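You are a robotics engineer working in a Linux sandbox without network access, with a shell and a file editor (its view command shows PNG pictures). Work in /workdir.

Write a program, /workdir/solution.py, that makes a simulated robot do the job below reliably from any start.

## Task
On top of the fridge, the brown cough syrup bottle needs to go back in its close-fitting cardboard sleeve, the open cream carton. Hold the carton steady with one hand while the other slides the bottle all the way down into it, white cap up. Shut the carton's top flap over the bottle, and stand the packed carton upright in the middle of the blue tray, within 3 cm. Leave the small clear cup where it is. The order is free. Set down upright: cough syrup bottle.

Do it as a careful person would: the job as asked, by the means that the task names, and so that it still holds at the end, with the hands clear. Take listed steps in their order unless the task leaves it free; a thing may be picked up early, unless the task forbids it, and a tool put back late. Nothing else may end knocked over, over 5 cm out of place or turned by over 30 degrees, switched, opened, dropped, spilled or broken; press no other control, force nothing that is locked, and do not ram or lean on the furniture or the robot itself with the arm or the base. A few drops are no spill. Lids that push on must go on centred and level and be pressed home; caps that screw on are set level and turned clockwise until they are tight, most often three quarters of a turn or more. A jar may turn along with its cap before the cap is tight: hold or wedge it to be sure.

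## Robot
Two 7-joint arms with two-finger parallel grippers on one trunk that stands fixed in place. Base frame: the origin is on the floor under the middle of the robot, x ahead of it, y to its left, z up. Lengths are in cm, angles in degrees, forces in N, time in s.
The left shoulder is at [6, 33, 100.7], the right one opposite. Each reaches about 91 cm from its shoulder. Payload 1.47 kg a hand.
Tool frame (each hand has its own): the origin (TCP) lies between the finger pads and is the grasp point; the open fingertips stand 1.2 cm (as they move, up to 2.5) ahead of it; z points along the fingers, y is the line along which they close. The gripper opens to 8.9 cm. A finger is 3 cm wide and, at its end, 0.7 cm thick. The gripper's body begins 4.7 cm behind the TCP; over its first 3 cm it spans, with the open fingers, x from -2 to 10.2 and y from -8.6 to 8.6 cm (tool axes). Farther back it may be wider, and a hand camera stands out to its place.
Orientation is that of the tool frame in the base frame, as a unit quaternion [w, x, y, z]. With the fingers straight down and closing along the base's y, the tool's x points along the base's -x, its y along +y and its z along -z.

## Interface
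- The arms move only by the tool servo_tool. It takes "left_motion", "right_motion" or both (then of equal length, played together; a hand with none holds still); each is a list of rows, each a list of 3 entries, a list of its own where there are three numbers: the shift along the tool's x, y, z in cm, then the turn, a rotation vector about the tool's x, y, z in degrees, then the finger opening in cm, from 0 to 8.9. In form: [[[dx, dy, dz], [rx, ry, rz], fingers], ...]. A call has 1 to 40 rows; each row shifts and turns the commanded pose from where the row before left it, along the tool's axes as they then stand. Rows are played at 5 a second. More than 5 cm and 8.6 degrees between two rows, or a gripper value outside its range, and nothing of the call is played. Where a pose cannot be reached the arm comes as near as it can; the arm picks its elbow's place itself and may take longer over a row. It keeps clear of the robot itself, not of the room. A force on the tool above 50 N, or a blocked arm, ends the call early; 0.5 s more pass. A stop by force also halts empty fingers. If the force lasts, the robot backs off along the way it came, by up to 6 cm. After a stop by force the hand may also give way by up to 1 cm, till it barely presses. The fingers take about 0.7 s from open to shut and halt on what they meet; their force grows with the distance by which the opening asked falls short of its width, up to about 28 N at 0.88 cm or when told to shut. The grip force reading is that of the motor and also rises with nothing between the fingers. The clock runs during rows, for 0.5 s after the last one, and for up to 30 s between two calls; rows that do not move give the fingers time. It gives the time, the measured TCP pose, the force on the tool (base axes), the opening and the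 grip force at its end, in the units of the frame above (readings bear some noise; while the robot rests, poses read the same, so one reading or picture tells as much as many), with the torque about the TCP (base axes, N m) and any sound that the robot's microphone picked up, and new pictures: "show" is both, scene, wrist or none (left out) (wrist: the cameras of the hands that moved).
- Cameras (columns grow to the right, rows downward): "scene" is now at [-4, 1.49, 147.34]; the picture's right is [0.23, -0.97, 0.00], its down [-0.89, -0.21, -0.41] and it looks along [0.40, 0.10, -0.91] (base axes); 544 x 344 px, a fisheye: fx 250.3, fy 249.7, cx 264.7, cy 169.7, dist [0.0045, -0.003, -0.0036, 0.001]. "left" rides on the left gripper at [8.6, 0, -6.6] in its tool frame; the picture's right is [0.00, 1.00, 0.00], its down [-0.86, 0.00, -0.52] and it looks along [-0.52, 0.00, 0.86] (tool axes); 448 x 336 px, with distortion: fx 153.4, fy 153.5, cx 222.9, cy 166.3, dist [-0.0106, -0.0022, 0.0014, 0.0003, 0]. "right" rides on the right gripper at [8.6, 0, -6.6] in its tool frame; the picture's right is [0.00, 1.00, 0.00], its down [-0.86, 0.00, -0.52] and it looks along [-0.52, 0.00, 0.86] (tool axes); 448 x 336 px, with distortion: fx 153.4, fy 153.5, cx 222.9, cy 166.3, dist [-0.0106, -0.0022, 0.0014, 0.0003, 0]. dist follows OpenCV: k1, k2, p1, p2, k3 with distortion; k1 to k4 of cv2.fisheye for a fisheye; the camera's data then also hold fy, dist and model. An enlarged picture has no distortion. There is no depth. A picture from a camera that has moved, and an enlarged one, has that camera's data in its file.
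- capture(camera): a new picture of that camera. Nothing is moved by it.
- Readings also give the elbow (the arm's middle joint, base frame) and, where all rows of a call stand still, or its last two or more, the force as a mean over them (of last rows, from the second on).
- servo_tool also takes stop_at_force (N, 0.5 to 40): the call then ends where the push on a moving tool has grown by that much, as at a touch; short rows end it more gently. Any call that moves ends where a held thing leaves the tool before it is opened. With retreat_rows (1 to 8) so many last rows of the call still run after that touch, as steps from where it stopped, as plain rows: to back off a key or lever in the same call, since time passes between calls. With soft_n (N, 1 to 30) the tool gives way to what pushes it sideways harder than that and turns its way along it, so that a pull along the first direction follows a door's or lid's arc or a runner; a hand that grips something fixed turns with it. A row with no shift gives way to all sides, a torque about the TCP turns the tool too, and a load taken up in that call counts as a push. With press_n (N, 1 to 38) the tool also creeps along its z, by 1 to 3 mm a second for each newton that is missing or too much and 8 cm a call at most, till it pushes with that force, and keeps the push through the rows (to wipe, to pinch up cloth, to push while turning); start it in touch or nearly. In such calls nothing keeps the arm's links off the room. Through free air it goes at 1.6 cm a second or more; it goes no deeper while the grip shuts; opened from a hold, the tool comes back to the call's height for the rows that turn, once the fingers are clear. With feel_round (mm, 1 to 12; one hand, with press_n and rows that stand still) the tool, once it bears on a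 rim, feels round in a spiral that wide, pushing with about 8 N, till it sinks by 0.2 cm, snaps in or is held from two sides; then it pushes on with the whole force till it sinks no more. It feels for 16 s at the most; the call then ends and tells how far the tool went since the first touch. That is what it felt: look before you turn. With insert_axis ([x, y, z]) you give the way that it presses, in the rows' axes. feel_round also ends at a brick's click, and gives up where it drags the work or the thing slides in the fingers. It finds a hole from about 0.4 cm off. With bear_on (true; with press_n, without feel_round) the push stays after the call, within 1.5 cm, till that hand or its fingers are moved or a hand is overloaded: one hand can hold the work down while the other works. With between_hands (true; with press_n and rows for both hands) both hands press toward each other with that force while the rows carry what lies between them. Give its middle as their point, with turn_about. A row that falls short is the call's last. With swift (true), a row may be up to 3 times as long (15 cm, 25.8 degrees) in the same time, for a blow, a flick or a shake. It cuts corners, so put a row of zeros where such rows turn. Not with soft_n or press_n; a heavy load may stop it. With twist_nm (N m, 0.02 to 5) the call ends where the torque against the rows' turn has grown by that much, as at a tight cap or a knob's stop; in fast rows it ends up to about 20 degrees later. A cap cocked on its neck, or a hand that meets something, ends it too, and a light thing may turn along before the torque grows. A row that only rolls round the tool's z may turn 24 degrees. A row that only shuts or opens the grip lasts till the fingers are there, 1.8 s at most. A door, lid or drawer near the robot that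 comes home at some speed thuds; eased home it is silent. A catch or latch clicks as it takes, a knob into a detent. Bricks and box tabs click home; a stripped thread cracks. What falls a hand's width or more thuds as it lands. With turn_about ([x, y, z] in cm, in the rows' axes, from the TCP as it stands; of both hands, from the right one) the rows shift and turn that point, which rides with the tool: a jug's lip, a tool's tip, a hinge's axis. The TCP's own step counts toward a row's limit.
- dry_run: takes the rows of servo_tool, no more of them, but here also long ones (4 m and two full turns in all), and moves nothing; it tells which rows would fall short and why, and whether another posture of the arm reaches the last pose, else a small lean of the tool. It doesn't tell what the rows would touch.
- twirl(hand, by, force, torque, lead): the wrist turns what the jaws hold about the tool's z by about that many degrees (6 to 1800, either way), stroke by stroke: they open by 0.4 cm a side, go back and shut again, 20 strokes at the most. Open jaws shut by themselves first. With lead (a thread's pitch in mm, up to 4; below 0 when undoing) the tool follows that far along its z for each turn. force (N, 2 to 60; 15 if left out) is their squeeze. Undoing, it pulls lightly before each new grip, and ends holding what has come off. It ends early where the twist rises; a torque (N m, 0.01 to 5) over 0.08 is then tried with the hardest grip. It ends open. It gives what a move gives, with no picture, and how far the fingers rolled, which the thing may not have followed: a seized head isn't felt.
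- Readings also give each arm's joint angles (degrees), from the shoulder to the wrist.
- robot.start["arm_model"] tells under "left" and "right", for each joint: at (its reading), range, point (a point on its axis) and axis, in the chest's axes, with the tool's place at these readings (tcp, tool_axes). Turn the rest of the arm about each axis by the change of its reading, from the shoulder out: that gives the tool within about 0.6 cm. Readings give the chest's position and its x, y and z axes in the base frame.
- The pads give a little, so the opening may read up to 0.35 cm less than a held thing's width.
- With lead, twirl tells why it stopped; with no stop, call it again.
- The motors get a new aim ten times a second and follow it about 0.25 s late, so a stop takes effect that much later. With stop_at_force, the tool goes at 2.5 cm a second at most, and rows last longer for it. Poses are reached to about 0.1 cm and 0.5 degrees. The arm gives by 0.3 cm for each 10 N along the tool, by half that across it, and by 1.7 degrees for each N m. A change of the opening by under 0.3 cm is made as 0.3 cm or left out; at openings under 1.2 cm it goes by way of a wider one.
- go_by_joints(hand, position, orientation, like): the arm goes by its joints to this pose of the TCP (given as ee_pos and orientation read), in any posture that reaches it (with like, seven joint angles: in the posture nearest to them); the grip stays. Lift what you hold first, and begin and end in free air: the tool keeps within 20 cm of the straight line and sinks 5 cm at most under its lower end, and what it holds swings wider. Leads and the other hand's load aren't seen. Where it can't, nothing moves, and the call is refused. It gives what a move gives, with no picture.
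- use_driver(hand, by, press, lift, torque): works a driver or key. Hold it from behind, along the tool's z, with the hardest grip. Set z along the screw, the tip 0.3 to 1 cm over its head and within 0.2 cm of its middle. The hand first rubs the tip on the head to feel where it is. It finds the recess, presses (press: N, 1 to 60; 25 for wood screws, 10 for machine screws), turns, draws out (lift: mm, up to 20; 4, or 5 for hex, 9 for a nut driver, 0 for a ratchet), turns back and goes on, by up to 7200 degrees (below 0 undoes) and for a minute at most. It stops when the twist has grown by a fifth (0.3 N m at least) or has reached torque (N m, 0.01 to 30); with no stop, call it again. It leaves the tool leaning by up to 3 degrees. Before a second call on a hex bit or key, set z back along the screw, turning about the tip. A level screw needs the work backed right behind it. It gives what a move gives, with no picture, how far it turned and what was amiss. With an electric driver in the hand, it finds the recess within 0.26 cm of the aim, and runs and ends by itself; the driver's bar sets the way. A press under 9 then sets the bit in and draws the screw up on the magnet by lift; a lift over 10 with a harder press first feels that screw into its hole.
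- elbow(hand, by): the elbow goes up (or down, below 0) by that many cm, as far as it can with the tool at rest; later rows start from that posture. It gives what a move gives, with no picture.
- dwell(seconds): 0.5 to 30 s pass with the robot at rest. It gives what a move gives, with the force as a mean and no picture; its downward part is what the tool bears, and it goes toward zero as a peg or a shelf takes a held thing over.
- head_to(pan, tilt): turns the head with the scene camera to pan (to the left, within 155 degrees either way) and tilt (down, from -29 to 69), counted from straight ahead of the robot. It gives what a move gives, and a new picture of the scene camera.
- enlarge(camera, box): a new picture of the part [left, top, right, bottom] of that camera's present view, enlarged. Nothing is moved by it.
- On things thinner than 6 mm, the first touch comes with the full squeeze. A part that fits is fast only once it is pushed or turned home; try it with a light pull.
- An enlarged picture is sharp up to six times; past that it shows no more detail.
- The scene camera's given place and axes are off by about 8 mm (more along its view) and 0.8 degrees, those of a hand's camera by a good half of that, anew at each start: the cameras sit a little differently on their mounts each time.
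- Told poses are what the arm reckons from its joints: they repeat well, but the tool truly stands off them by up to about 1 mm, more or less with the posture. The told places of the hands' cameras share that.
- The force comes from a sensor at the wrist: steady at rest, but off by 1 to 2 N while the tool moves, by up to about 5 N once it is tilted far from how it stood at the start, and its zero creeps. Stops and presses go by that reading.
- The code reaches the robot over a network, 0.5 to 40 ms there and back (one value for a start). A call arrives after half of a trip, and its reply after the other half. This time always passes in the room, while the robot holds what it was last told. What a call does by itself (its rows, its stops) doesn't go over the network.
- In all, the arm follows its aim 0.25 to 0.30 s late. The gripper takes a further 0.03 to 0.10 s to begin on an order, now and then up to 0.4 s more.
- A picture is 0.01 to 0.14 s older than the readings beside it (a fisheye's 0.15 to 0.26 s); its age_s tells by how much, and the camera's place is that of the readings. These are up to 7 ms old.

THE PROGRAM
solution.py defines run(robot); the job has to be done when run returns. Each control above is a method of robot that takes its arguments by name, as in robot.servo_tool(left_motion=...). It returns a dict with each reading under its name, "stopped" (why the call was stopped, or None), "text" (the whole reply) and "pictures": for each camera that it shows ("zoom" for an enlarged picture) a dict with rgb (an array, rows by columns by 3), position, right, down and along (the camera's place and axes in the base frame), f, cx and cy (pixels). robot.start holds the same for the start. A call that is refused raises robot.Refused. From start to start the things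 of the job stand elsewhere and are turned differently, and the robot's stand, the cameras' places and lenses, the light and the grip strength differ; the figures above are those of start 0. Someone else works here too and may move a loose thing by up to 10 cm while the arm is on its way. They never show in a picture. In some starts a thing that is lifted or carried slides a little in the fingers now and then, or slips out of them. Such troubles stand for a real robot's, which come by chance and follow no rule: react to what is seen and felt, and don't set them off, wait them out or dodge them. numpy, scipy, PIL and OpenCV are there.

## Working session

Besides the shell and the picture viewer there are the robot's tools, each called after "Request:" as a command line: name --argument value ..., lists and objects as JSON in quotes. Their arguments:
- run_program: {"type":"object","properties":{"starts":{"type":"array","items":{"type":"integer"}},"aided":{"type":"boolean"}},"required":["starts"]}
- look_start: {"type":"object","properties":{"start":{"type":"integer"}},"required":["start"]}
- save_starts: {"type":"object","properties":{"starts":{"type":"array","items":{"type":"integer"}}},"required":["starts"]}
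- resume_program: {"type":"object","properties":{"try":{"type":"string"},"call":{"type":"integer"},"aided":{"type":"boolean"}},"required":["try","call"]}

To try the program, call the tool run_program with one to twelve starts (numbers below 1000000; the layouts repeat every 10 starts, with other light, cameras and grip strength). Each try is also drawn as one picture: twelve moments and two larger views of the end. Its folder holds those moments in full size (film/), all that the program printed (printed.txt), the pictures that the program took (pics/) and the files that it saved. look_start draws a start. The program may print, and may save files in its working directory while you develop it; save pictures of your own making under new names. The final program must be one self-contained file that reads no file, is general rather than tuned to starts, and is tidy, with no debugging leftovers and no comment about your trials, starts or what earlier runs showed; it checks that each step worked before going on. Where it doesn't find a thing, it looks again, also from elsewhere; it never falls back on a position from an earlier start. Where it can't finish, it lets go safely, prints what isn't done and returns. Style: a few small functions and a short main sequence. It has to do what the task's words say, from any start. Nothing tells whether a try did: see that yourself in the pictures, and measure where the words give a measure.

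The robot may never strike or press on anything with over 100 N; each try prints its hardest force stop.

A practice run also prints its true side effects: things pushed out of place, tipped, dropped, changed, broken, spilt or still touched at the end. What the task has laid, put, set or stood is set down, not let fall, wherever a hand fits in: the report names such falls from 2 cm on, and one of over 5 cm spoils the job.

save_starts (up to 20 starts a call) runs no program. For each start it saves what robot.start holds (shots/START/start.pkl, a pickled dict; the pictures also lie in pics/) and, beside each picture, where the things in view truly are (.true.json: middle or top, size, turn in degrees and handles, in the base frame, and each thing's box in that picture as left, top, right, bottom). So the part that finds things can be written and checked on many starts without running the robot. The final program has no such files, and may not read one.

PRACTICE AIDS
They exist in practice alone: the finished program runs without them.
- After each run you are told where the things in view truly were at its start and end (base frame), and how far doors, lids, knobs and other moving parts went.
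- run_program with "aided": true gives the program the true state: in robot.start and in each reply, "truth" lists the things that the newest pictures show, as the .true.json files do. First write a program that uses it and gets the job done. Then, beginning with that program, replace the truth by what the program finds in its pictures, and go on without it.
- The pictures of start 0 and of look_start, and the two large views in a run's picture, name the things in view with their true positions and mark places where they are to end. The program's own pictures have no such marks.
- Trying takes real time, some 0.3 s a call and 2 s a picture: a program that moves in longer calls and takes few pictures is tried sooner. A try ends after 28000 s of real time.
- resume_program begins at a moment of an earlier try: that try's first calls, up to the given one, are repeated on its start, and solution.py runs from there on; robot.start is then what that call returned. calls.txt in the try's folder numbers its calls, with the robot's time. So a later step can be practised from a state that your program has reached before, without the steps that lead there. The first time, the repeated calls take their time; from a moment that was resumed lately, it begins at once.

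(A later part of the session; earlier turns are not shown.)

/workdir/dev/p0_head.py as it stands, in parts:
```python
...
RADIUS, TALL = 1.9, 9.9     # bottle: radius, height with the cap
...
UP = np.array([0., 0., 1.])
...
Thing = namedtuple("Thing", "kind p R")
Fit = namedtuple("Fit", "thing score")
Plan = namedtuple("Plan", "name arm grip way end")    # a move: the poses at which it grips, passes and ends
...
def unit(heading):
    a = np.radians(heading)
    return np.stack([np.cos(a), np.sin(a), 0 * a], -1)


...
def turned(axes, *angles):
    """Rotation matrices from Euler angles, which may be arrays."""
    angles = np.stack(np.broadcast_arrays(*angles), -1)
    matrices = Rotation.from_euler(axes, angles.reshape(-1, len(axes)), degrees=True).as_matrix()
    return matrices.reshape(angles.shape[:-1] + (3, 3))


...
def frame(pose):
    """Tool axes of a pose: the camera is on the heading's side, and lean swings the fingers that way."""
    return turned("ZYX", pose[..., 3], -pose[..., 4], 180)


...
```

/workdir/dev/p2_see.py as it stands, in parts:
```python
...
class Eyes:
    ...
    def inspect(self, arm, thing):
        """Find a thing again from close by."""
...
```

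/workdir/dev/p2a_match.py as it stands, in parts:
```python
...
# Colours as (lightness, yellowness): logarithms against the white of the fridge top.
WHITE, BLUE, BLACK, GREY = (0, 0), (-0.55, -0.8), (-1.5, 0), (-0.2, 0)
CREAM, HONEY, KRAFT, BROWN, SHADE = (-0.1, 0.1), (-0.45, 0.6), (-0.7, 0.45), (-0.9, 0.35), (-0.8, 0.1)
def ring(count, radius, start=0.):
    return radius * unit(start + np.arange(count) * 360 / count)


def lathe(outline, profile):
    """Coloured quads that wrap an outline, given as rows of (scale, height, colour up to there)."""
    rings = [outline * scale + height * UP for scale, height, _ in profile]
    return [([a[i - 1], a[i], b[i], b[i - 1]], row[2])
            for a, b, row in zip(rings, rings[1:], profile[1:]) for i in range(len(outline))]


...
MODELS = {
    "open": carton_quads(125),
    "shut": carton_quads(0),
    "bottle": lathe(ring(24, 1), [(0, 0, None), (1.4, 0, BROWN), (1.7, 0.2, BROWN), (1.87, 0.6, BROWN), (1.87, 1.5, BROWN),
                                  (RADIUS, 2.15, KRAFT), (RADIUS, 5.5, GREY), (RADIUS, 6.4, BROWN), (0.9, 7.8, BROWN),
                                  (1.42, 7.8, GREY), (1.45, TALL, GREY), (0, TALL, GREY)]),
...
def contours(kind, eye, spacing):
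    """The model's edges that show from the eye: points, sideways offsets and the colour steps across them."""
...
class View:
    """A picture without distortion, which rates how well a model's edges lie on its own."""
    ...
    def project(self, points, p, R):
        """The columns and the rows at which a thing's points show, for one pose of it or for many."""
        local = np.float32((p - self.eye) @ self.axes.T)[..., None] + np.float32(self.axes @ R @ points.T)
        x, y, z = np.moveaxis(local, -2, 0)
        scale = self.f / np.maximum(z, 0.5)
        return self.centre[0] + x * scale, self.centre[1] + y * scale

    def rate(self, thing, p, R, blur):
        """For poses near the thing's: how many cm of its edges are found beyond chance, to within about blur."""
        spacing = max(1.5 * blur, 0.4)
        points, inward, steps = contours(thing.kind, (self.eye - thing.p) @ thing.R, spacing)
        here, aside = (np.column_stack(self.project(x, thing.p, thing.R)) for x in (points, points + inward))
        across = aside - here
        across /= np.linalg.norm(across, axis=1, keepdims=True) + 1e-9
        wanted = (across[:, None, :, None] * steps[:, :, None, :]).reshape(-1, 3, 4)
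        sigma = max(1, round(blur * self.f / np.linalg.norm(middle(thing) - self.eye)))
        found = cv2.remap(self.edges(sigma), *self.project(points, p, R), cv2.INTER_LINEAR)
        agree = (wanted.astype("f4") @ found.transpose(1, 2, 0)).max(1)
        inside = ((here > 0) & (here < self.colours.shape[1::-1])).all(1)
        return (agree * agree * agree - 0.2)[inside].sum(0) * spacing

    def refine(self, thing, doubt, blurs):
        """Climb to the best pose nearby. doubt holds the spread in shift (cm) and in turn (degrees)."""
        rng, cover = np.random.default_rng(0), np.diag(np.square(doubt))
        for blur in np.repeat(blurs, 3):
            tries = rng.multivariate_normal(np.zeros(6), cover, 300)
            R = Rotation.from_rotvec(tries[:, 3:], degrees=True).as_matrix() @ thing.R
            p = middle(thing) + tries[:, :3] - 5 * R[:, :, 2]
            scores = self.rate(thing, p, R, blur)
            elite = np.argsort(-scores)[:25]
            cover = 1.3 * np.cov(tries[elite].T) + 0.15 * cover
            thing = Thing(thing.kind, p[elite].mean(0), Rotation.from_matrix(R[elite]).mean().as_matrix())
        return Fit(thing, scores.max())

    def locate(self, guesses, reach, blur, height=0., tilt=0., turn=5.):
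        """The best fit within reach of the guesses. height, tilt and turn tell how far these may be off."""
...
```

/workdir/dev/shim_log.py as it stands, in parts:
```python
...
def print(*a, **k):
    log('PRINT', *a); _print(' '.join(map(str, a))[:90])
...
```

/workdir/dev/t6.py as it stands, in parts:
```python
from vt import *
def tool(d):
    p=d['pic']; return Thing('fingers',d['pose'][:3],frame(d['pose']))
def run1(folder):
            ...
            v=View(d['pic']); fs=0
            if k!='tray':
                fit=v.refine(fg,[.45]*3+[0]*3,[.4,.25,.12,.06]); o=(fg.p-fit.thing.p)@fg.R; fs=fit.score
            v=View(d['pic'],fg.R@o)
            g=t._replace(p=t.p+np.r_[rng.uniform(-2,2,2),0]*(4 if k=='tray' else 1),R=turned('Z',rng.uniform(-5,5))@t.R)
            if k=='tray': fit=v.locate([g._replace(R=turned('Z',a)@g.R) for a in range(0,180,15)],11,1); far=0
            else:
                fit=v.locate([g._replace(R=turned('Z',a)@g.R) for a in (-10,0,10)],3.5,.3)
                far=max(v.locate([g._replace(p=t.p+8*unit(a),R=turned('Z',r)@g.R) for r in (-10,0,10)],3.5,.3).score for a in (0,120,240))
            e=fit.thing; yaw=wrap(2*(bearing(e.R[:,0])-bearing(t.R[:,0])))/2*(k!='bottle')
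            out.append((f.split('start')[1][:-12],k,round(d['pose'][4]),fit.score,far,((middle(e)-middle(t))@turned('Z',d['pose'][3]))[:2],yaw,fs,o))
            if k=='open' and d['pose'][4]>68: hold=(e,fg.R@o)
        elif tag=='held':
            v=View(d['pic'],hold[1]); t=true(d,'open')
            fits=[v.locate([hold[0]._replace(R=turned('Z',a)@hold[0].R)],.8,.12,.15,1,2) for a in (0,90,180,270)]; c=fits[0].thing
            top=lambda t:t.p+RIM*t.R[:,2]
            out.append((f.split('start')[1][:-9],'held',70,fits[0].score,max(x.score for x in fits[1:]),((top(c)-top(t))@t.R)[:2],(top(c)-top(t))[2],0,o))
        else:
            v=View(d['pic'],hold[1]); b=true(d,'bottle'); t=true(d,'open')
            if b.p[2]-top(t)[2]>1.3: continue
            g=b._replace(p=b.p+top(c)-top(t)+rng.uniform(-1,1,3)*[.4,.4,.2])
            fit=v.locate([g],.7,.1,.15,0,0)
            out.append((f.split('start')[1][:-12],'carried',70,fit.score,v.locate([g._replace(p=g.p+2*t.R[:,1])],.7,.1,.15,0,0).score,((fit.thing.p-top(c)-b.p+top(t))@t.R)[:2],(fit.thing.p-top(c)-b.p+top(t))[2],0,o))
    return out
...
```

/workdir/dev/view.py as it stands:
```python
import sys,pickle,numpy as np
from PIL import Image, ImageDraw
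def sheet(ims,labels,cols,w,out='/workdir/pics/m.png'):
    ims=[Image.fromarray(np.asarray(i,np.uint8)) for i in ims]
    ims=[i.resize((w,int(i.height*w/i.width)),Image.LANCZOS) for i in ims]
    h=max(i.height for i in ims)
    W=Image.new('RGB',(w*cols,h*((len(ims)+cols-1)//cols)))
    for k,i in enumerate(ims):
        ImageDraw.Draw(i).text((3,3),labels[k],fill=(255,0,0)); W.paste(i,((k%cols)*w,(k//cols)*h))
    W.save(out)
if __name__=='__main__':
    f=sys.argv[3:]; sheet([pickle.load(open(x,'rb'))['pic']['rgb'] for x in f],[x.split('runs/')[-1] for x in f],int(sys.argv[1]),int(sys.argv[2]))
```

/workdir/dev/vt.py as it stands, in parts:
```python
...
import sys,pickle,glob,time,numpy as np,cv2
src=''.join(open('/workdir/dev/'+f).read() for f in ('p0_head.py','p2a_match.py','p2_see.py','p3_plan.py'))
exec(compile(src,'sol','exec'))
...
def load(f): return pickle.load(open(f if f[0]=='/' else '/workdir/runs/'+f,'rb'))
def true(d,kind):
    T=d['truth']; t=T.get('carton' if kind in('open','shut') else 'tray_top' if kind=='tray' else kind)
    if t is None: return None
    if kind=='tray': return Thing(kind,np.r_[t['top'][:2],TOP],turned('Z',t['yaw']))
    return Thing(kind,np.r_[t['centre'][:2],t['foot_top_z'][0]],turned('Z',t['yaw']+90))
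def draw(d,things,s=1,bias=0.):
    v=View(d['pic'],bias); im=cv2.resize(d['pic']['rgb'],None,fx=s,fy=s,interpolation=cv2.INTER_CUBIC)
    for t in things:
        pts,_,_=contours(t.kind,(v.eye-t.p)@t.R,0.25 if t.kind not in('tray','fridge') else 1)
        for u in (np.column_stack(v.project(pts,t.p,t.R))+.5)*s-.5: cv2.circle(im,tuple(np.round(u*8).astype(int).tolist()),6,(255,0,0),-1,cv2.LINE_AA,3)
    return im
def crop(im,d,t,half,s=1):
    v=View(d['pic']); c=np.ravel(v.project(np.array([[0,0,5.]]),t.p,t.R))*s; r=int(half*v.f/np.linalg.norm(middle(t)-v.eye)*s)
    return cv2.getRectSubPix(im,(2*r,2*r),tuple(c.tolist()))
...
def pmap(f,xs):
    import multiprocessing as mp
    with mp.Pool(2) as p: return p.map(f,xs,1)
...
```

Request:
run_program --starts '[22,23]'

```text
start 22: the program ran to its end; ended at 476 s after 305 calls; force stops 0; side effects: none; picture: runs/011_start22/film.png
truly, at the start (base frame, cm): cough syrup bottle middle [62.3, 7.9, 89.8], turned -168.0 degrees; opened cough syrup carton middle [40.6, -19.8, 90.3], turned -159.0 degrees; opened cough syrup carton top [40.6, -19.8, 85.3], turned -159.0 degrees; cough syrup carton flap middle [42.0, -23.3, 97.6], turned to 125.0 degrees (shut 0.0, open 170.0); blue stock tray top [74.4, -16.8, 85.3], turned -87.0 degrees; lid middle [62.3, 7.9, 94.2], turned -168.0 degrees; dosing cup middle [50.0, 7.4, 87.1], turned -180.0 degrees
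truly, at the end (base frame, cm): cough syrup bottle middle [74.5, -16.9, 90.6], turned -130.0 degrees; opened cough syrup carton middle [74.6, -16.8, 90.7], turned -76.0 degrees; opened cough syrup carton top [74.6, -16.8, 85.7], turned -76.0 degrees; cough syrup carton flap middle [74.6, -16.8, 96.2], turned to -0.0 degrees (shut 0.0, open 170.0); blue stock tray top [74.4, -16.8, 85.3], turned -87.0 degrees
truly, parts that move: cough syrup carton flap turns from 0 (shut) to 170 (open) degrees: 125 at the start, -0 to 125.6 on the way, -0 at the end; light switch rocker turns from -7 (shut) to 7 (open) degrees: 7 at the start, 7 to 7 on the way, 7 at the end
Looking again: a thing is no longer where it was seen
Looking again: a thing is no longer where it was seen
Looking again: a thing is no longer where it was seen
Looking again: a thing is no longer where it was seen
Looking again: a thing is no longer where it was seen
Looking again: a thing is no longer where it was seen
Looking again: a thing is no longer where it was seen
Looking again: a thing is no longer where it was seen
Looking again: a thing is no longer where it was seen
Looking again: a thing is no longer where it was seen
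Looking again: a thing is no longer where it was seen
Done: the packed carton stands in the middle of the tray.

start 23: the program ran to its end; ended at 189 s after 116 calls; force stops 0; side effects: none; picture: runs/011_start23/film.png
truly, at the start (base frame, cm): cough syrup bottle middle [63.3, 26.4, 89.8], turned 177.0 degrees; opened cough syrup carton middle [57.4, -12.3, 90.3], turned -63.0 degrees; opened cough syrup carton top [57.4, -12.3, 85.3], turned -63.0 degrees; cough syrup carton flap middle [60.7, -10.5, 97.6], turned to 125.0 degrees (shut 0.0, open 170.0); blue stock tray top [75.4, 6.9, 85.3], turned 70.0 degrees
truly, at the end (base frame, cm): opened cough syrup carton middle [75.7, 6.7, 90.7], turned -22.0 degrees; opened cough syrup carton top [75.7, 6.7, 85.7], turned -22.0 degrees; cough syrup carton flap middle [75.7, 6.7, 96.2], turned to -0.0 degrees (shut 0.0, open 170.0); blue stock tray top [75.4, 6.9, 85.3], turned 70.0 degrees
truly, parts that move: cough syrup carton flap turns from 0 (shut) to 170 (open) degrees: 125 at the start, -0 to 125.6 on the way, -0 at the end; light switch rocker turns from -7 (shut) to 7 (open) degrees: 7 at the start, 7 to 7 on the way, 7 at the end
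Done: the packed carton stands in the middle of the tray.
```

```bash
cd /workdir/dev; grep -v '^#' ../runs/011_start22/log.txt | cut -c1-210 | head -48
cat > zv.py <<'E'
from vt import *
# zv.py rundir cols width N...: zooms with their fits drawn
def pic(run,n):
    d=load(glob.glob(f'/workdir/runs/{run}/z{int(n):03d}_*.pkl')[0]); im=None; lab=str(n)
    s=2; im=cv2.resize(d['pic']['rgb'],None,fx=s,fy=s,interpolation=cv2.INTER_CUBIC)
    try:
        f=open(f'/workdir/runs/{run}/z{int(n):03d}.fits','rb')
        while 1:
            eye,t,sc,who=pickle.load(f)
            if who=='best': continue
            t=Thing(*t); v=View(d['pic'],eye-d['pic']['position']); lab+=f' {t.kind}{sc:.0f}'
            pts,_,_=contours(t.kind,(v.eye-t.p)@t.R,0.3 if t.kind not in('tray','fridge') else 1)
            for u in (np.column_stack(v.project(pts,t.p,t.R))+.5)*s-.5: cv2.circle(im,tuple(np.round(np.clip(u,-9e3,9e3)*8).astype(int).tolist()),9,(255,0,0),-1,cv2.LINE_AA,3)
    except (EOFError,FileNotFoundError): pass
    return im,lab
R=[pic(sys.argv[1],n) for n in sys.argv[4:]]; sheet([r[0] for r in R],[r[1] for r in R],int(sys.argv[2]),int(sys.argv[3]))
E
```

```text
   z9 survey fridge(64.9,2.7,0) 116.5 
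   z9 find open(41.4,-19.9,-69) 23.6 
   z9 find bottle(63.7,8.3,-3) 10.5 
   z9 find tray(75.6,-17.0,94) 51.5 
   z9 find cup(51.2,7.8,3) 9.2 
   z12 aligned open(40.4,-18.7,-69) 17.4 
   z12 aligned bottle(62.0,8.4,-6) 10.1 
   z12 aligned tray(73.5,-15.2,94) 34.7 
   z12 aligned cup(49.8,7.9,-3) 6.6 
SCENE fridge(63.3,3.4,0) open(39.8,-19.2,-69) bottle(62.1,9.0,-3) tray(74.0,-16.3,94) cup(49.6,8.4,3) {'scene': array([-1.61,  0.67,  0.  ]), 'left': array([-0.03,  0.85, -0.03])}
PLAN bottle ('left', array([62.12,  8.99, 91.  , -2.73, 35.  ]), array([ 52.46,  20.01,  91.  , -15.62,  35.  ]), 'lift', 5.0, 'bend', 0) 4.6s
   z19 inspect bottle(62.1,8.0,-6) 5.7 
   z22 inspect bottle(62.2,7.9,-18) 5.5 
   z25 inspect bottle(62.2,7.9,-10) 2.8 
PRINT Looking again: a thing is no longer where it was seen
   z31 survey fridge(63.3,3.3,-0) 118.0 
   z31 find open(39.8,-19.2,-69) 23.7 
   z31 find bottle(62.1,9.0,-3) 11.4 
   z31 find tray(74.0,-16.3,94) 51.2 
   z31 find cup(49.6,8.4,3) 8.8 
SCENE fridge(63.3,3.3,-0) open(39.8,-19.2,-69) bottle(62.1,9.0,-3) tray(74.0,-16.3,94) cup(49.6,8.4,3) {'scene': array([-1.61,  0.67,  0.  ]), 'left': array([-0.03,  0.89, -0.03])}
PLAN bottle ('left', array([62.12,  8.97, 91.  , -2.69, 35.  ]), array([ 52.45,  19.99,  91.  , -15.65,  35.  ]), 'lift', 5.0, 'bend', 0) 5.1s
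   z35 inspect bottle(62.1,8.0,-15) 2.8 
PRINT Looking again: a thing is no longer where it was seen
   z40 survey fridge(63.3,3.4,-0) 118.3 
   z40 find open(39.8,-19.2,-69) 23.3 
   z40 find bottle(62.1,9.0,-4) 12.3 
   z40 find tray(74.0,-16.3,94) 51.0 
   z40 find cup(49.6,8.4,4) 8.8 
SCENE fridge(63.3,3.4,-0) open(39.8,-19.3,-69) bottle(62.1,9.0,-4) tray(74.0,-16.3,94) cup(49.6,8.4,4) {'scene': array([-1.61,  0.67,  0.  ]), 'left': array([-0.03,  0.88, -0.03])}
PLAN bottle ('left', array([62.13,  8.96, 91.  , -3.62, 35.  ]), array([ 52.46,  20.  ,  91.  , -15.63,  35.  ]), 'lift', 5.0, 'bend', 0) 4.7s
   z44 inspect bottle(62.1,8.0,-23) 5.9 
   z47 inspect bottle(62.2,7.9,-19) 5.9 
   z50 inspect bottle(62.2,7.9,-18) 2.6 
PRINT Looking again: a thing is no longer where it was seen
   z56 survey fridge(63.3,3.4,0) 116.3 
   z56 find open(39.8,-19.3,-69) 23.9 
   z56 find bottle(62.1,9.0,-11) 10.0 
   z56 find tray(74.0,-16.3,94) 51.4 
   z56 find cup(49.6,8.4,3) 8.4 
SCENE fridge(63.3,3.4,0) open(39.8,-19.3,-69) bottle(62.1,9.0,-11) tray(74.0,-16.3,94) cup(49.6,8.4,3) {'scene': array([-1.61,  0.67,  0.  ]), 'left': array([-0.04,  0.89, -0.03])}
PLAN bottle ('left', array([ 62.12,   8.95,  91.  , -10.88,  35.  ]), array([ 52.46,  19.99,  91.  , -15.64,  35.  ]), 'lift', 5.0, 'bend', 0) 5.3s
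   z60 inspect bottle(62.1,8.0,-8) 5.7 
   z63 inspect bottle(62.2,7.9,-11) 7.3 
   z66 inspect bottle(62.2,7.9,-2) 2.8 
PRINT Looking again: a thing is no longer where it was seen
   z72 survey fridge(63.3,3.4,0) 117.2 
   z72 find open(39.8,-19.2,-69) 23.9 
```

```bash
cd /workdir/dev; python3 zv.py 011_start22 3 480 9 12 19 22 25 35
```

```text
(no output)
```

View /workdir/pics/m.png

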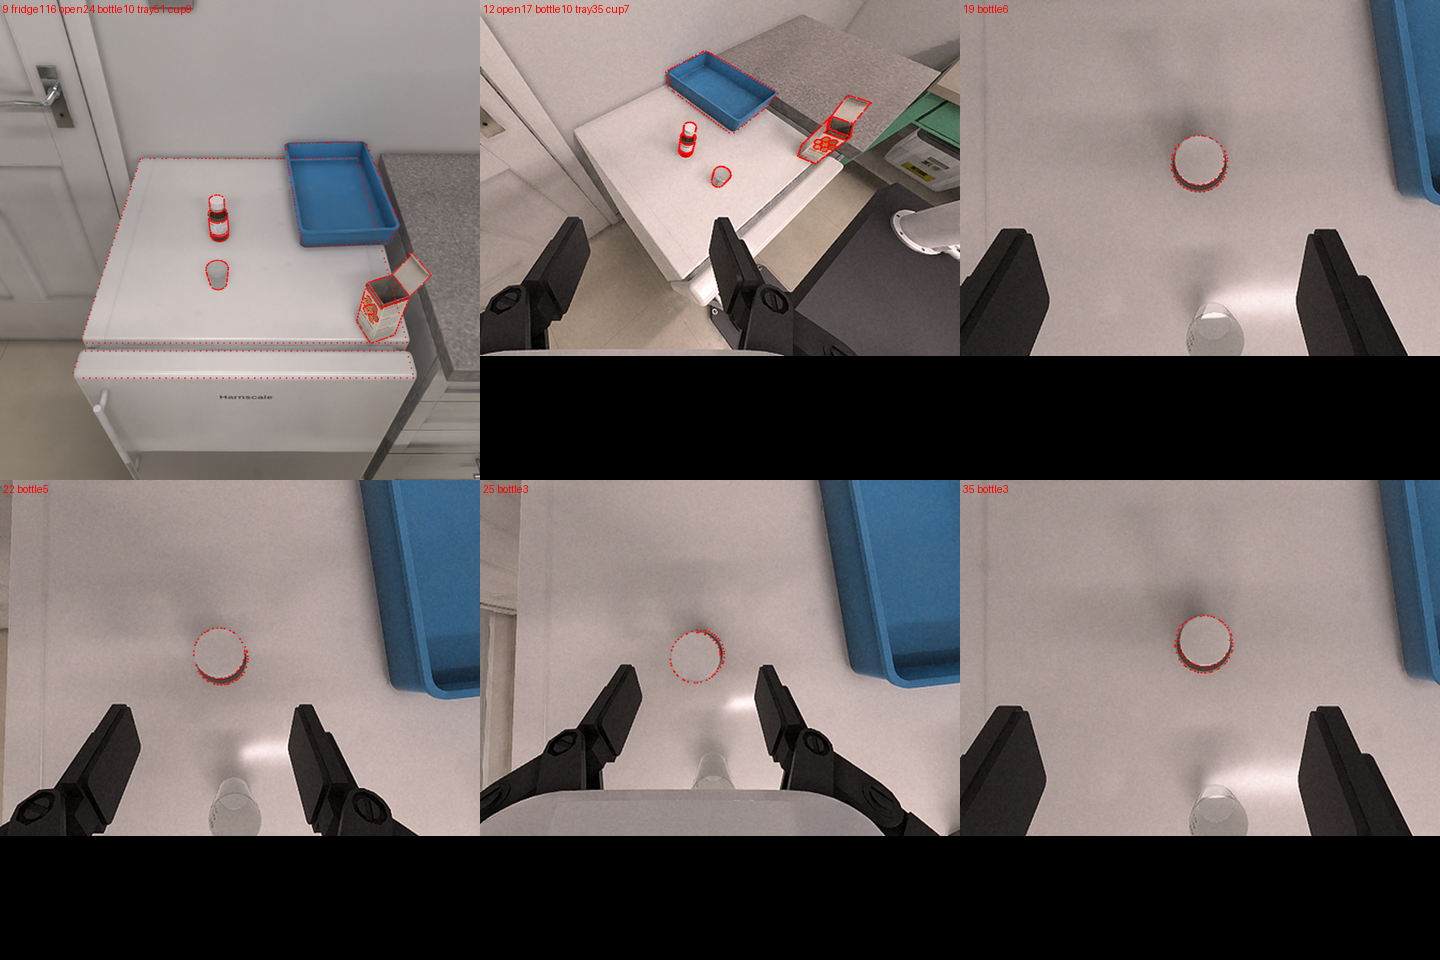

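```bash
cd /workdir/dev; python3 - <<'E'
s=open('p2a_match.py').read()
s=s.replace("(-0.55, -0.8)","(-0.55, -1.8)")
s=s.replace('''"""For poses near the thing's: how many cm of its edges are found beyond chance, to within about blur."""''','''"""For poses near the thing's: how many cm of its edges are found beyond chance, and of how many."""''')
s=s.replace("[inside].sum(0) * spacing\n","[inside].sum(0) * spacing, inside.sum() * spacing\n").replace("scores = self.rate","scores, length = self.rate").replace("scores.max())","scores.max(), length)")
open('p2a_match.py','w').write(s)
s=open('p0_head.py').read().replace('"thing score")','"thing score length")'); open('p0_head.py','w').write(s)
s=open('t6.py').read()
s=s.replace("far=max(v.locate([g._replace(p=t.p+8*unit(a),R=turned('Z',r)@g.R) for r in (-10,0,10)],3.5,.3).score for a in (0,120,240))","far=max(q(v.locate([g._replace(p=t.p+8*unit(a),R=turned('Z',r)@g.R) for r in (-10,0,10)],3.5,.3)) for a in (0,120,240))").replace("k,round(d['pose'][4]),fit.score,far","k,round(d['pose'][4]),q(fit),far").replace("def tool","def q(f): return 100*f.score/(f.length+10)\ndef tool")
s=s.replace("fit=v.locate([g],.7,.1,.15,0,0)","fit=v.locate([g._replace(p=g.p+z*UP) for z in (-.9,-.6,-.3,0,.3)],.8,.11,.15,0,0)")
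open('t6.py','w').write(s)
E
time timeout 570 python3 t6.py; cat > t7.py <<'E'
from vt import *
out=[]
for f in sorted(glob.glob('/workdir/runs/011*/z*.fits')):
    eye,t,sc,who=pickle.load(open(f,'rb'))
    if who=='inspect' and t[0]=='bottle':
        d=load(glob.glob(f[:-5]+'_*')[0]); v=View(d['pic'],eye-d['pic']['position']); fit=v.locate([Thing(*t)],3.5,.3); out.append((round(float(100*fit.score/(fit.length+10))),round(fit.length)))
print(sorted(out))
E
python3 t7.py
```

```text
open 0 36 score [19.  19.1] med 28.8 false 17.8 fingers 2.5 mean [-0.02  0.  ] max [0.29 0.15] yaw/z 1.5
open 20 4 score [23.5 34.1] med 34.4 false 11.7 fingers 3.3 mean [-0.05 -0.02] max [0.08 0.07] yaw/z 0.9
open 65 4 score [25.4 27.6] med 29.0 false 10.5 fingers 6.3 mean [-0.09  0.03] max [0.14 0.1 ] yaw/z 0.5
open 70 46 score [21.4 22.7] med 30.8 false 6.8 fingers 3.4 mean [-0.04 -0.02] max [0.45 0.19] yaw/z 1.2
shut 20 18 score [22.3 22.7] med 30.4 false 4.4 fingers 4.2 mean [-0.03 -0.01] max [0.15 0.24] yaw/z 0.9
shut 35 14 score [24.7 28.8] med 31.8 false 9.8 fingers 4.6 mean [-0.01 -0.02] max [0.08 0.11] yaw/z 1.4
shut 50 18 score [22.2 23.2] med 31.3 false 9.4 fingers 3.6 mean [-0.03 -0.04] max [0.17 0.15] yaw/z 1.0
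bottle 0 58 score [10.8 11.1] med 18.7 false 9.1 fingers 0.6 mean [-0.05  0.03] max [0.39 0.3 ] yaw/z 0.0
bottle 50 4 score [21.5 21.6] med 21.6 false -1.3 fingers 6.8 mean [-0.14  0.12] max [0.2  0.17] yaw/z 0.0
tray 20 8 score [22.3 23.3] med 27.5 false 0.0 fingers 0.0 mean [ 0.12 -0.03] max [0.28 0.16] yaw/z 1.2
tray 35 6 score [19.3 21.8] med 23.8 false 0.0 fingers 0.0 mean [0.15 0.  ] max [0.29 0.12] yaw/z 1.1
tray 50 8 score [21.7 22.9] med 26.0 false 0.0 fingers 0.0 mean [-0.05  0.11] max [0.33 0.29] yaw/z 0.7
held 70 23 score [16.7 17.9] med 20.9 false 15.8 fingers 0.0 mean [-0.05 -0.03] max [0.26 0.16] yaw/z 0.3
carried 70 19 score [4.2 4.6] med 5.5 false 5.6 fingers 0.0 mean [0.08 0.07] max [0.28 0.21] yaw/z 0.3
[(-4, 28), (-4, 29), (4, 15), (6, 18), (7, 16), (10, 20), (11, 16), (11, 17), (11, 18), (11, 18), (11, 20), (12, 16), (14, 34), (16, 31), (17, 20), (17, 21), (17, 22), (18, 19), (18, 20), (18, 21), (19, 20), (19, 31), (20, 19), (20, 20), (20, 22), (21, 19), (21, 19), (21, 20), (21, 22), (21, 37), (22, 18), (22, 20), (23, 18), (23, 19), (24, 20), (24, 21), (26, 31), (26, 34)]
real	2m0.154s
user	3m48.159s
sys	0m1.164s
```

```bash
cd /workdir/dev; cat > t7.py <<'E'
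from vt import *
out=[]
for f in sorted(glob.glob('/workdir/runs/011*/z*.fits')):
    eye,t,sc,who=pickle.load(open(f,'rb'))
    if who=='inspect' and t[0]=='bottle':
        d=load(glob.glob(f[:-5]+'_*')[0]); b=eye-d['pic']['position']; v=View(d['pic'],b); fit=v.locate([Thing(*t)],3.5,.3)
        out.append((100*fit.score/(fit.length+10),crop(draw(d,[fit.thing],3,b),d,fit.thing,5,3),f[-12:]+f' {fit.score:.1f}/{fit.length:.0f} was {sc:.1f}'))
out.sort(key=lambda a:a[0]); out=out[:5]+out[12:13]
for f in sorted(glob.glob('/workdir/runs/009*/d*inspect.pkl'))[::3]:
    d=load(f)
    if d['thing'][0]=='bottle' and len(out)<12:
        fg=Thing('fingers',d['pose'][:3],frame(d['pose'])); b=fg.p-View(d['pic']).refine(fg,[.45]*3+[0]*3,[.4,.25,.12,.06]).thing.p
        fit=View(d['pic'],b).locate([true(d,'bottle')],1,.3); out.append((0,crop(draw(d,[fit.thing],3,b),d,fit.thing,7,3),f' {fit.score:.1f}/{fit.length:.0f}'))
sheet([o[1] for o in out],[o[2] for o in out],6,260)
E
python3 t7.py
```

```text
(no output)
```

View /workdir/pics/m.png

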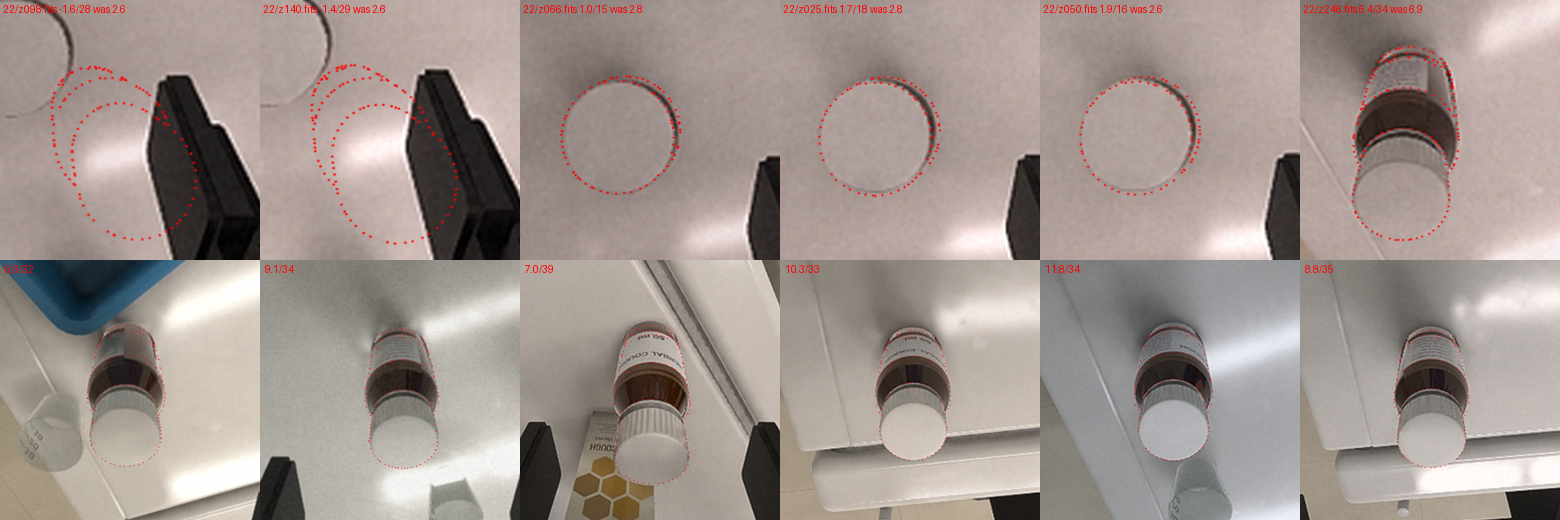

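```bash
cd /workdir/dev; cat > t8.py <<'E'
from vt import *
D=[]
for f in sorted(glob.glob('/workdir/runs/0[01][09]*/d*inspect.pkl')):
    d=load(f)
    if d['thing'][0]=='bottle':
        fg=Thing('fingers',d['pose'][:3],frame(d['pose'])); b=fg.p-View(d['pic']).refine(fg,[.45]*3+[0]*3,[.4,.25,.12,.06]).thing.p
        D.append((View(d['pic'],b),true(d,'bottle'),d,b))
D=D[::2]
for f in sorted(glob.glob('/workdir/runs/0[01][09]*/d01_survey.pkl'))[::2]:
    d=load(f); v=View(d['pic']); D.append((v,v.locate([true(d,'bottle')],3.5,.4).thing,d,0))
def model(q):
    zl,zs,rm,zm,zc,rc,ch,zt=q
    return lathe(ring(24, 1), [(0, 0, None), (1.4, 0, BROWN), (1.7, 0.2, BROWN), (1.87, 0.6, BROWN), (1.87, 1.5, BROWN),
        (RADIUS, 2.15, KRAFT), (RADIUS, zl, GREY), (RADIUS, zs, BROWN),(rm,zm,BROWN), (1.1, zc, BROWN),(rc, zc, GREY), (rc, zt-ch, GREY),(rc-ch,zt,GREY), (0, zt, GREY)])
def sc(q):
    MODELS['bottle']=model(q); return np.mean([v.refine(t,[.15,.15,.1,0,0,0],[.1]).score for v,t,_,_ in D])
q=np.array([5.5,6.4,1.5,7.1,7.8,1.44,.1,9.9]); print(len(D),sc(q))
for k in (1,.5):
  for i,st in enumerate([.2,.2,.1,.2,.2,.04,.05,.1]):
    c=[q+d*st*k*np.eye(8)[i] for d in (-2,-1,0,1,2,3)]; s=pmap(sc,c); q=c[int(np.argmax(s))]
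  print(q,max(s))
E
time timeout 570 python3 t8.py
```

```text
41 9.491549
[ 5.7   6.    1.7   6.7   7.8   1.44  0.   10.  ] 10.81693
[ 5.8   6.    1.7   6.8   8.1   1.44  0.   10.  ] 11.20351
real	2m9.728s
user	4m0.029s
sys	0m2.246s
```

```bash
cd /workdir/dev; ls; wc -l p*.py; cat build.sh; cat p0_head.py p1_arm.py
```

```text
build.sh
e1.py
e2.py
e3.py
e4.py
k1.py
k2.py
kin.py
lg.sh
lib0.py
mont.py
offline.py
p0_head.py
p1_arm.py
p2_see.py
p2a_match.py
p3_plan.py
p4_job.py
rect.py
rect2.py
shim_log.py
shim_truth.py
t1.py
t10.py
t11.py
t12.py
t13.py
t14.py
t15.py
t2.py
t3.py
t4.py
t5.py
t6.py
t7.py
t8.py
t9.py
view.py
vt.py
zv.py
  100 p0_head.py
  103 p1_arm.py
  108 p2_see.py
  165 p2a_match.py
  255 p3_plan.py
  143 p4_job.py
  874 total
#!/bin/bash
cd /workdir/dev; cat p0_head.py p1_arm.py p2a_match.py p2_see.py p3_plan.py p4_job.py "$@" > ../solution.py; python3 -c "import ast;ast.parse(open('../solution.py').read())"
"""Pack the cough syrup bottle into its carton, shut the flap and stand the carton in the tray.

Each round looks at the fridge top and does the one step that is due, so a thing that has been
moved or has slipped is simply dealt with in the next round.
A hand's pose is [x, y, z, heading, lean]; its jaws always close along a level line.
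"""
from collections import namedtuple
from contextlib import suppress
from itertools import product

import cv2
import numpy as np
from scipy.spatial.transform import Rotation

TOP = 85.0                  # height of the fridge top
FRIDGE = (26.5, 27.4)       # half its depth and width
TRAY = (9.8, 15.3)          # half the tray's width and length
HALF, RIM = 2.35, 10.7      # carton: half its width, its height
RADIUS, TALL = 1.9, 9.9     # bottle: radius, height with the cap
PINCH = 1.1                 # how far down the cap the fingertips reach
TIP = 2.45                  # nearly shut fingertips stand this far ahead of the TCP
SAFE = TOP + 22             # empty hands travel at this height
WIDE = 7.6                  # finger opening on the way to a thing
UP = np.array([0., 0., 1.])

# kind is "bottle", "open" or "shut" (the carton), "tray", "cup" or "fridge". p is the middle of
# its foot, R its axes: z to its top, x to the carton's hinge.
Thing = namedtuple("Thing", "kind p R")
Fit = namedtuple("Fit", "thing score length")
Plan = namedtuple("Plan", "name arm grip way end")    # a move: the poses at which it grips, passes and ends


class Trouble(Exception):
    """A step did not work, so the hands let go and the robot looks again."""


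def unit(heading):
    a = np.radians(heading)
    return np.stack([np.cos(a), np.sin(a), 0 * a], -1)


def bearing(v):
    return np.degrees(np.arctan2(v[..., 1], v[..., 0]))


def wrap(angle, middle=0.):
    return middle + (angle - middle + 180) % 360 - 180


def turned(axes, *angles):
    """Rotation matrices from Euler angles, which may be arrays."""
    angles = np.stack(np.broadcast_arrays(*angles), -1)
    matrices = Rotation.from_euler(axes, angles.reshape(-1, len(axes)), degrees=True).as_matrix()
    return matrices.reshape(angles.shape[:-1] + (3, 3))


def lattice(*ranges, step=2.):
    ticks = [np.linspace(a, b, int(np.ceil((b - a) / step)) + 1) for a, b in ranges]
    return np.array(list(product(*ticks)))


def placed(points, p, R):
    return p[..., None, :] + points @ np.swapaxes(R, -1, -2)


def frame(pose):
    """Tool axes of a pose: the camera is on the heading's side, and lean swings the fingers that way."""
    return turned("ZYX", pose[..., 3], -pose[..., 4], 180)


def shifted(pose, by):
    return np.concatenate([pose[..., :3] + by, pose[..., 3:]], -1)


def backed(pose, distance):
    return shifted(pose, -distance * frame(pose)[..., 2])


def raised(pose, height=SAFE):
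    return shifted(pose, max(0., height - pose[2]) * UP)


def facing(arm, poses):
    """The poses with their headings counted within the range of the arm's last joint."""
    poses = np.array(poses, float)
    poses[..., 3] = wrap(poses[..., 3], bearing(poses[..., :3] - arm.shoulder))
    return poses


def standing(thing):
    return thing.R[2, 2] > 0.7


def pointing(thing):
    """The level axis that tells how a thing is turned."""
    return thing.R[:, 0 if standing(thing) else 2]


def middle(thing):
    return thing.p + 5 * thing.R[:, 2]


# ---------------------------------------------------------------- arms

class Arm:
    """One arm. Each move is reckoned from the measured pose, so that errors do not add up."""

    def __init__(self, robot, side):
        self.robot, self.side, self.sign = robot, side, 1 if side == "left" else -1
        self.shoulder = np.add(robot.start["chest position"], [6, 33 * self.sign, 0])
        self.rest = np.array([35, 42 * self.sign, TOP + 32, 0, 0])
        self.lookout = np.array([42, 33 * self.sign, TOP + 32, -38 * self.sign, 58])
        self.fingers = WIDE
        self.trail = []     # the poses passed since the fingers closed on a load
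        self.note(robot.start)

    def note(self, reply):
        self.R = Rotation.from_quat(np.roll(reply[f"{self.side}_orientation"], -1)).as_matrix()
        lean = np.degrees(np.arctan2(self.R[2, 0], -self.R[2, 2]))
        self.pose = facing(self, np.r_[reply[f"{self.side}_ee_pos"], bearing(self.R[:, 1]) + 90, lean])
        self.held = reply[f"{self.side}_grip_width"] * (reply[f"{self.side}_grip_force"] > 3)
        return reply["stopped"] if "stopped" in reply else None

    def rows(self, poses, step, turn):
        rows, p, R = [], self.pose[:3], self.R
        for a, b in zip((self.pose, *poses), poses):
            count = max(np.linalg.norm((b - a)[:3]) / step, np.linalg.norm((b - a)[3:]) / turn)
            for pose in np.linspace(a, b, int(count) + 2)[1:]:
                spin = Rotation.from_matrix(R.T @ frame(pose)).as_rotvec(degrees=True)
                rows.append([(R.T @ (pose[:3] - p)).tolist(), spin.tolist(), self.fingers])
                p, R = pose[:3], frame(pose)
        return rows

    def can(self, *poses):
        reply = self.robot.dry_run(**{f"{self.side}_motion": self.rows(poses, 25, 60)})
        return f"{self.side} hand would fall short" not in reply

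    def play(self, rows, pause, **options):
        """Play the rows and then that many still ones. Returns why they were stopped, if they were."""
        rows = rows + pause * [[[0, 0, 0], [0, 0, 0], self.fingers]]
        for i in range(0, len(rows), 40):
            stopped = self.note(self.robot.servo_tool(**{f"{self.side}_motion": rows[i:i + 40]}, **options))
            if stopped:
                return stopped
        return None

    def go(self, *poses, step=4.):
        stopped = self.play(self.rows(poses, step, 7.5), 1)
        if stopped or np.linalg.norm((self.pose - poses[-1]) / [1, 1, 1, 4, 4]) > 1:
            raise Trouble(stopped or f"the {self.side} hand fell short")
        self.trail += poses

    def feel(self, *poses, step=0.3, force=4):
        """Move gently through the poses, and tell whether a touch ended the move."""
        stopped = self.play(self.rows(poses, step, 7.5), 1, stop_at_force=force)
        if stopped and "as much as was asked" not in stopped:
            raise Trouble(stopped)
        return bool(stopped)

    def grip(self, opening):
        self.fingers = opening
        self.play([], 3)

    def close_on(self, width, opening):
        self.grip(opening)
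        self.trail = [self.pose]
        if abs(self.held - width) > 0.4:
            raise Trouble("the fingers closed on nothing of the right width")

    def set_down(self, height):
        """Lower the load till it stands: with the hand at that height, or higher if the load has slid."""
        goal = shifted(self.pose, (height - 1.5 - self.pose[2]) * UP)
        for force in (4, 6):
            if not self.feel(goal, step=0.4, force=force):
                raise Trouble("nothing to stand the load on")
            if self.pose[2] < height + 0.6:
                break
        self.trail = []

    def let_go(self):
        """Open the hand and draw it back. A load in the air is first put back where it was taken."""
        with suppress(Trouble):
            if self.held > 1 and self.trail[1:]:
                self.go(*self.trail[:0:-1], step=2)
        with suppress(Trouble):
            if self.held > 1 and self.trail[1:]:
                self.set_down(self.trail[0][2])
        if self.held > 1:
            self.grip(WIDE)
        with suppress(Trouble):
            self.go(backed(self.pose, 7), step=2)

    def park(self):
        """Go beside the fridge, out of the head camera's view, with the elbow up."""
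        if np.linalg.norm(self.pose - self.rest) < 2:
            return
        if self.pose[2] < SAFE or self.held > 1:
            self.let_go()
        with suppress(Trouble):
            self.go(raised(self.pose), np.r_[self.rest[:3], self.pose[3], 0])
        self.grip(WIDE)
        self.note(self.robot.go_by_joints(hand=self.side, position=self.rest[:3].tolist(),
                                          orientation=[0, 1, 0, 0], like=[-17, -35, 0, 107, 0, 108, -17]))
```

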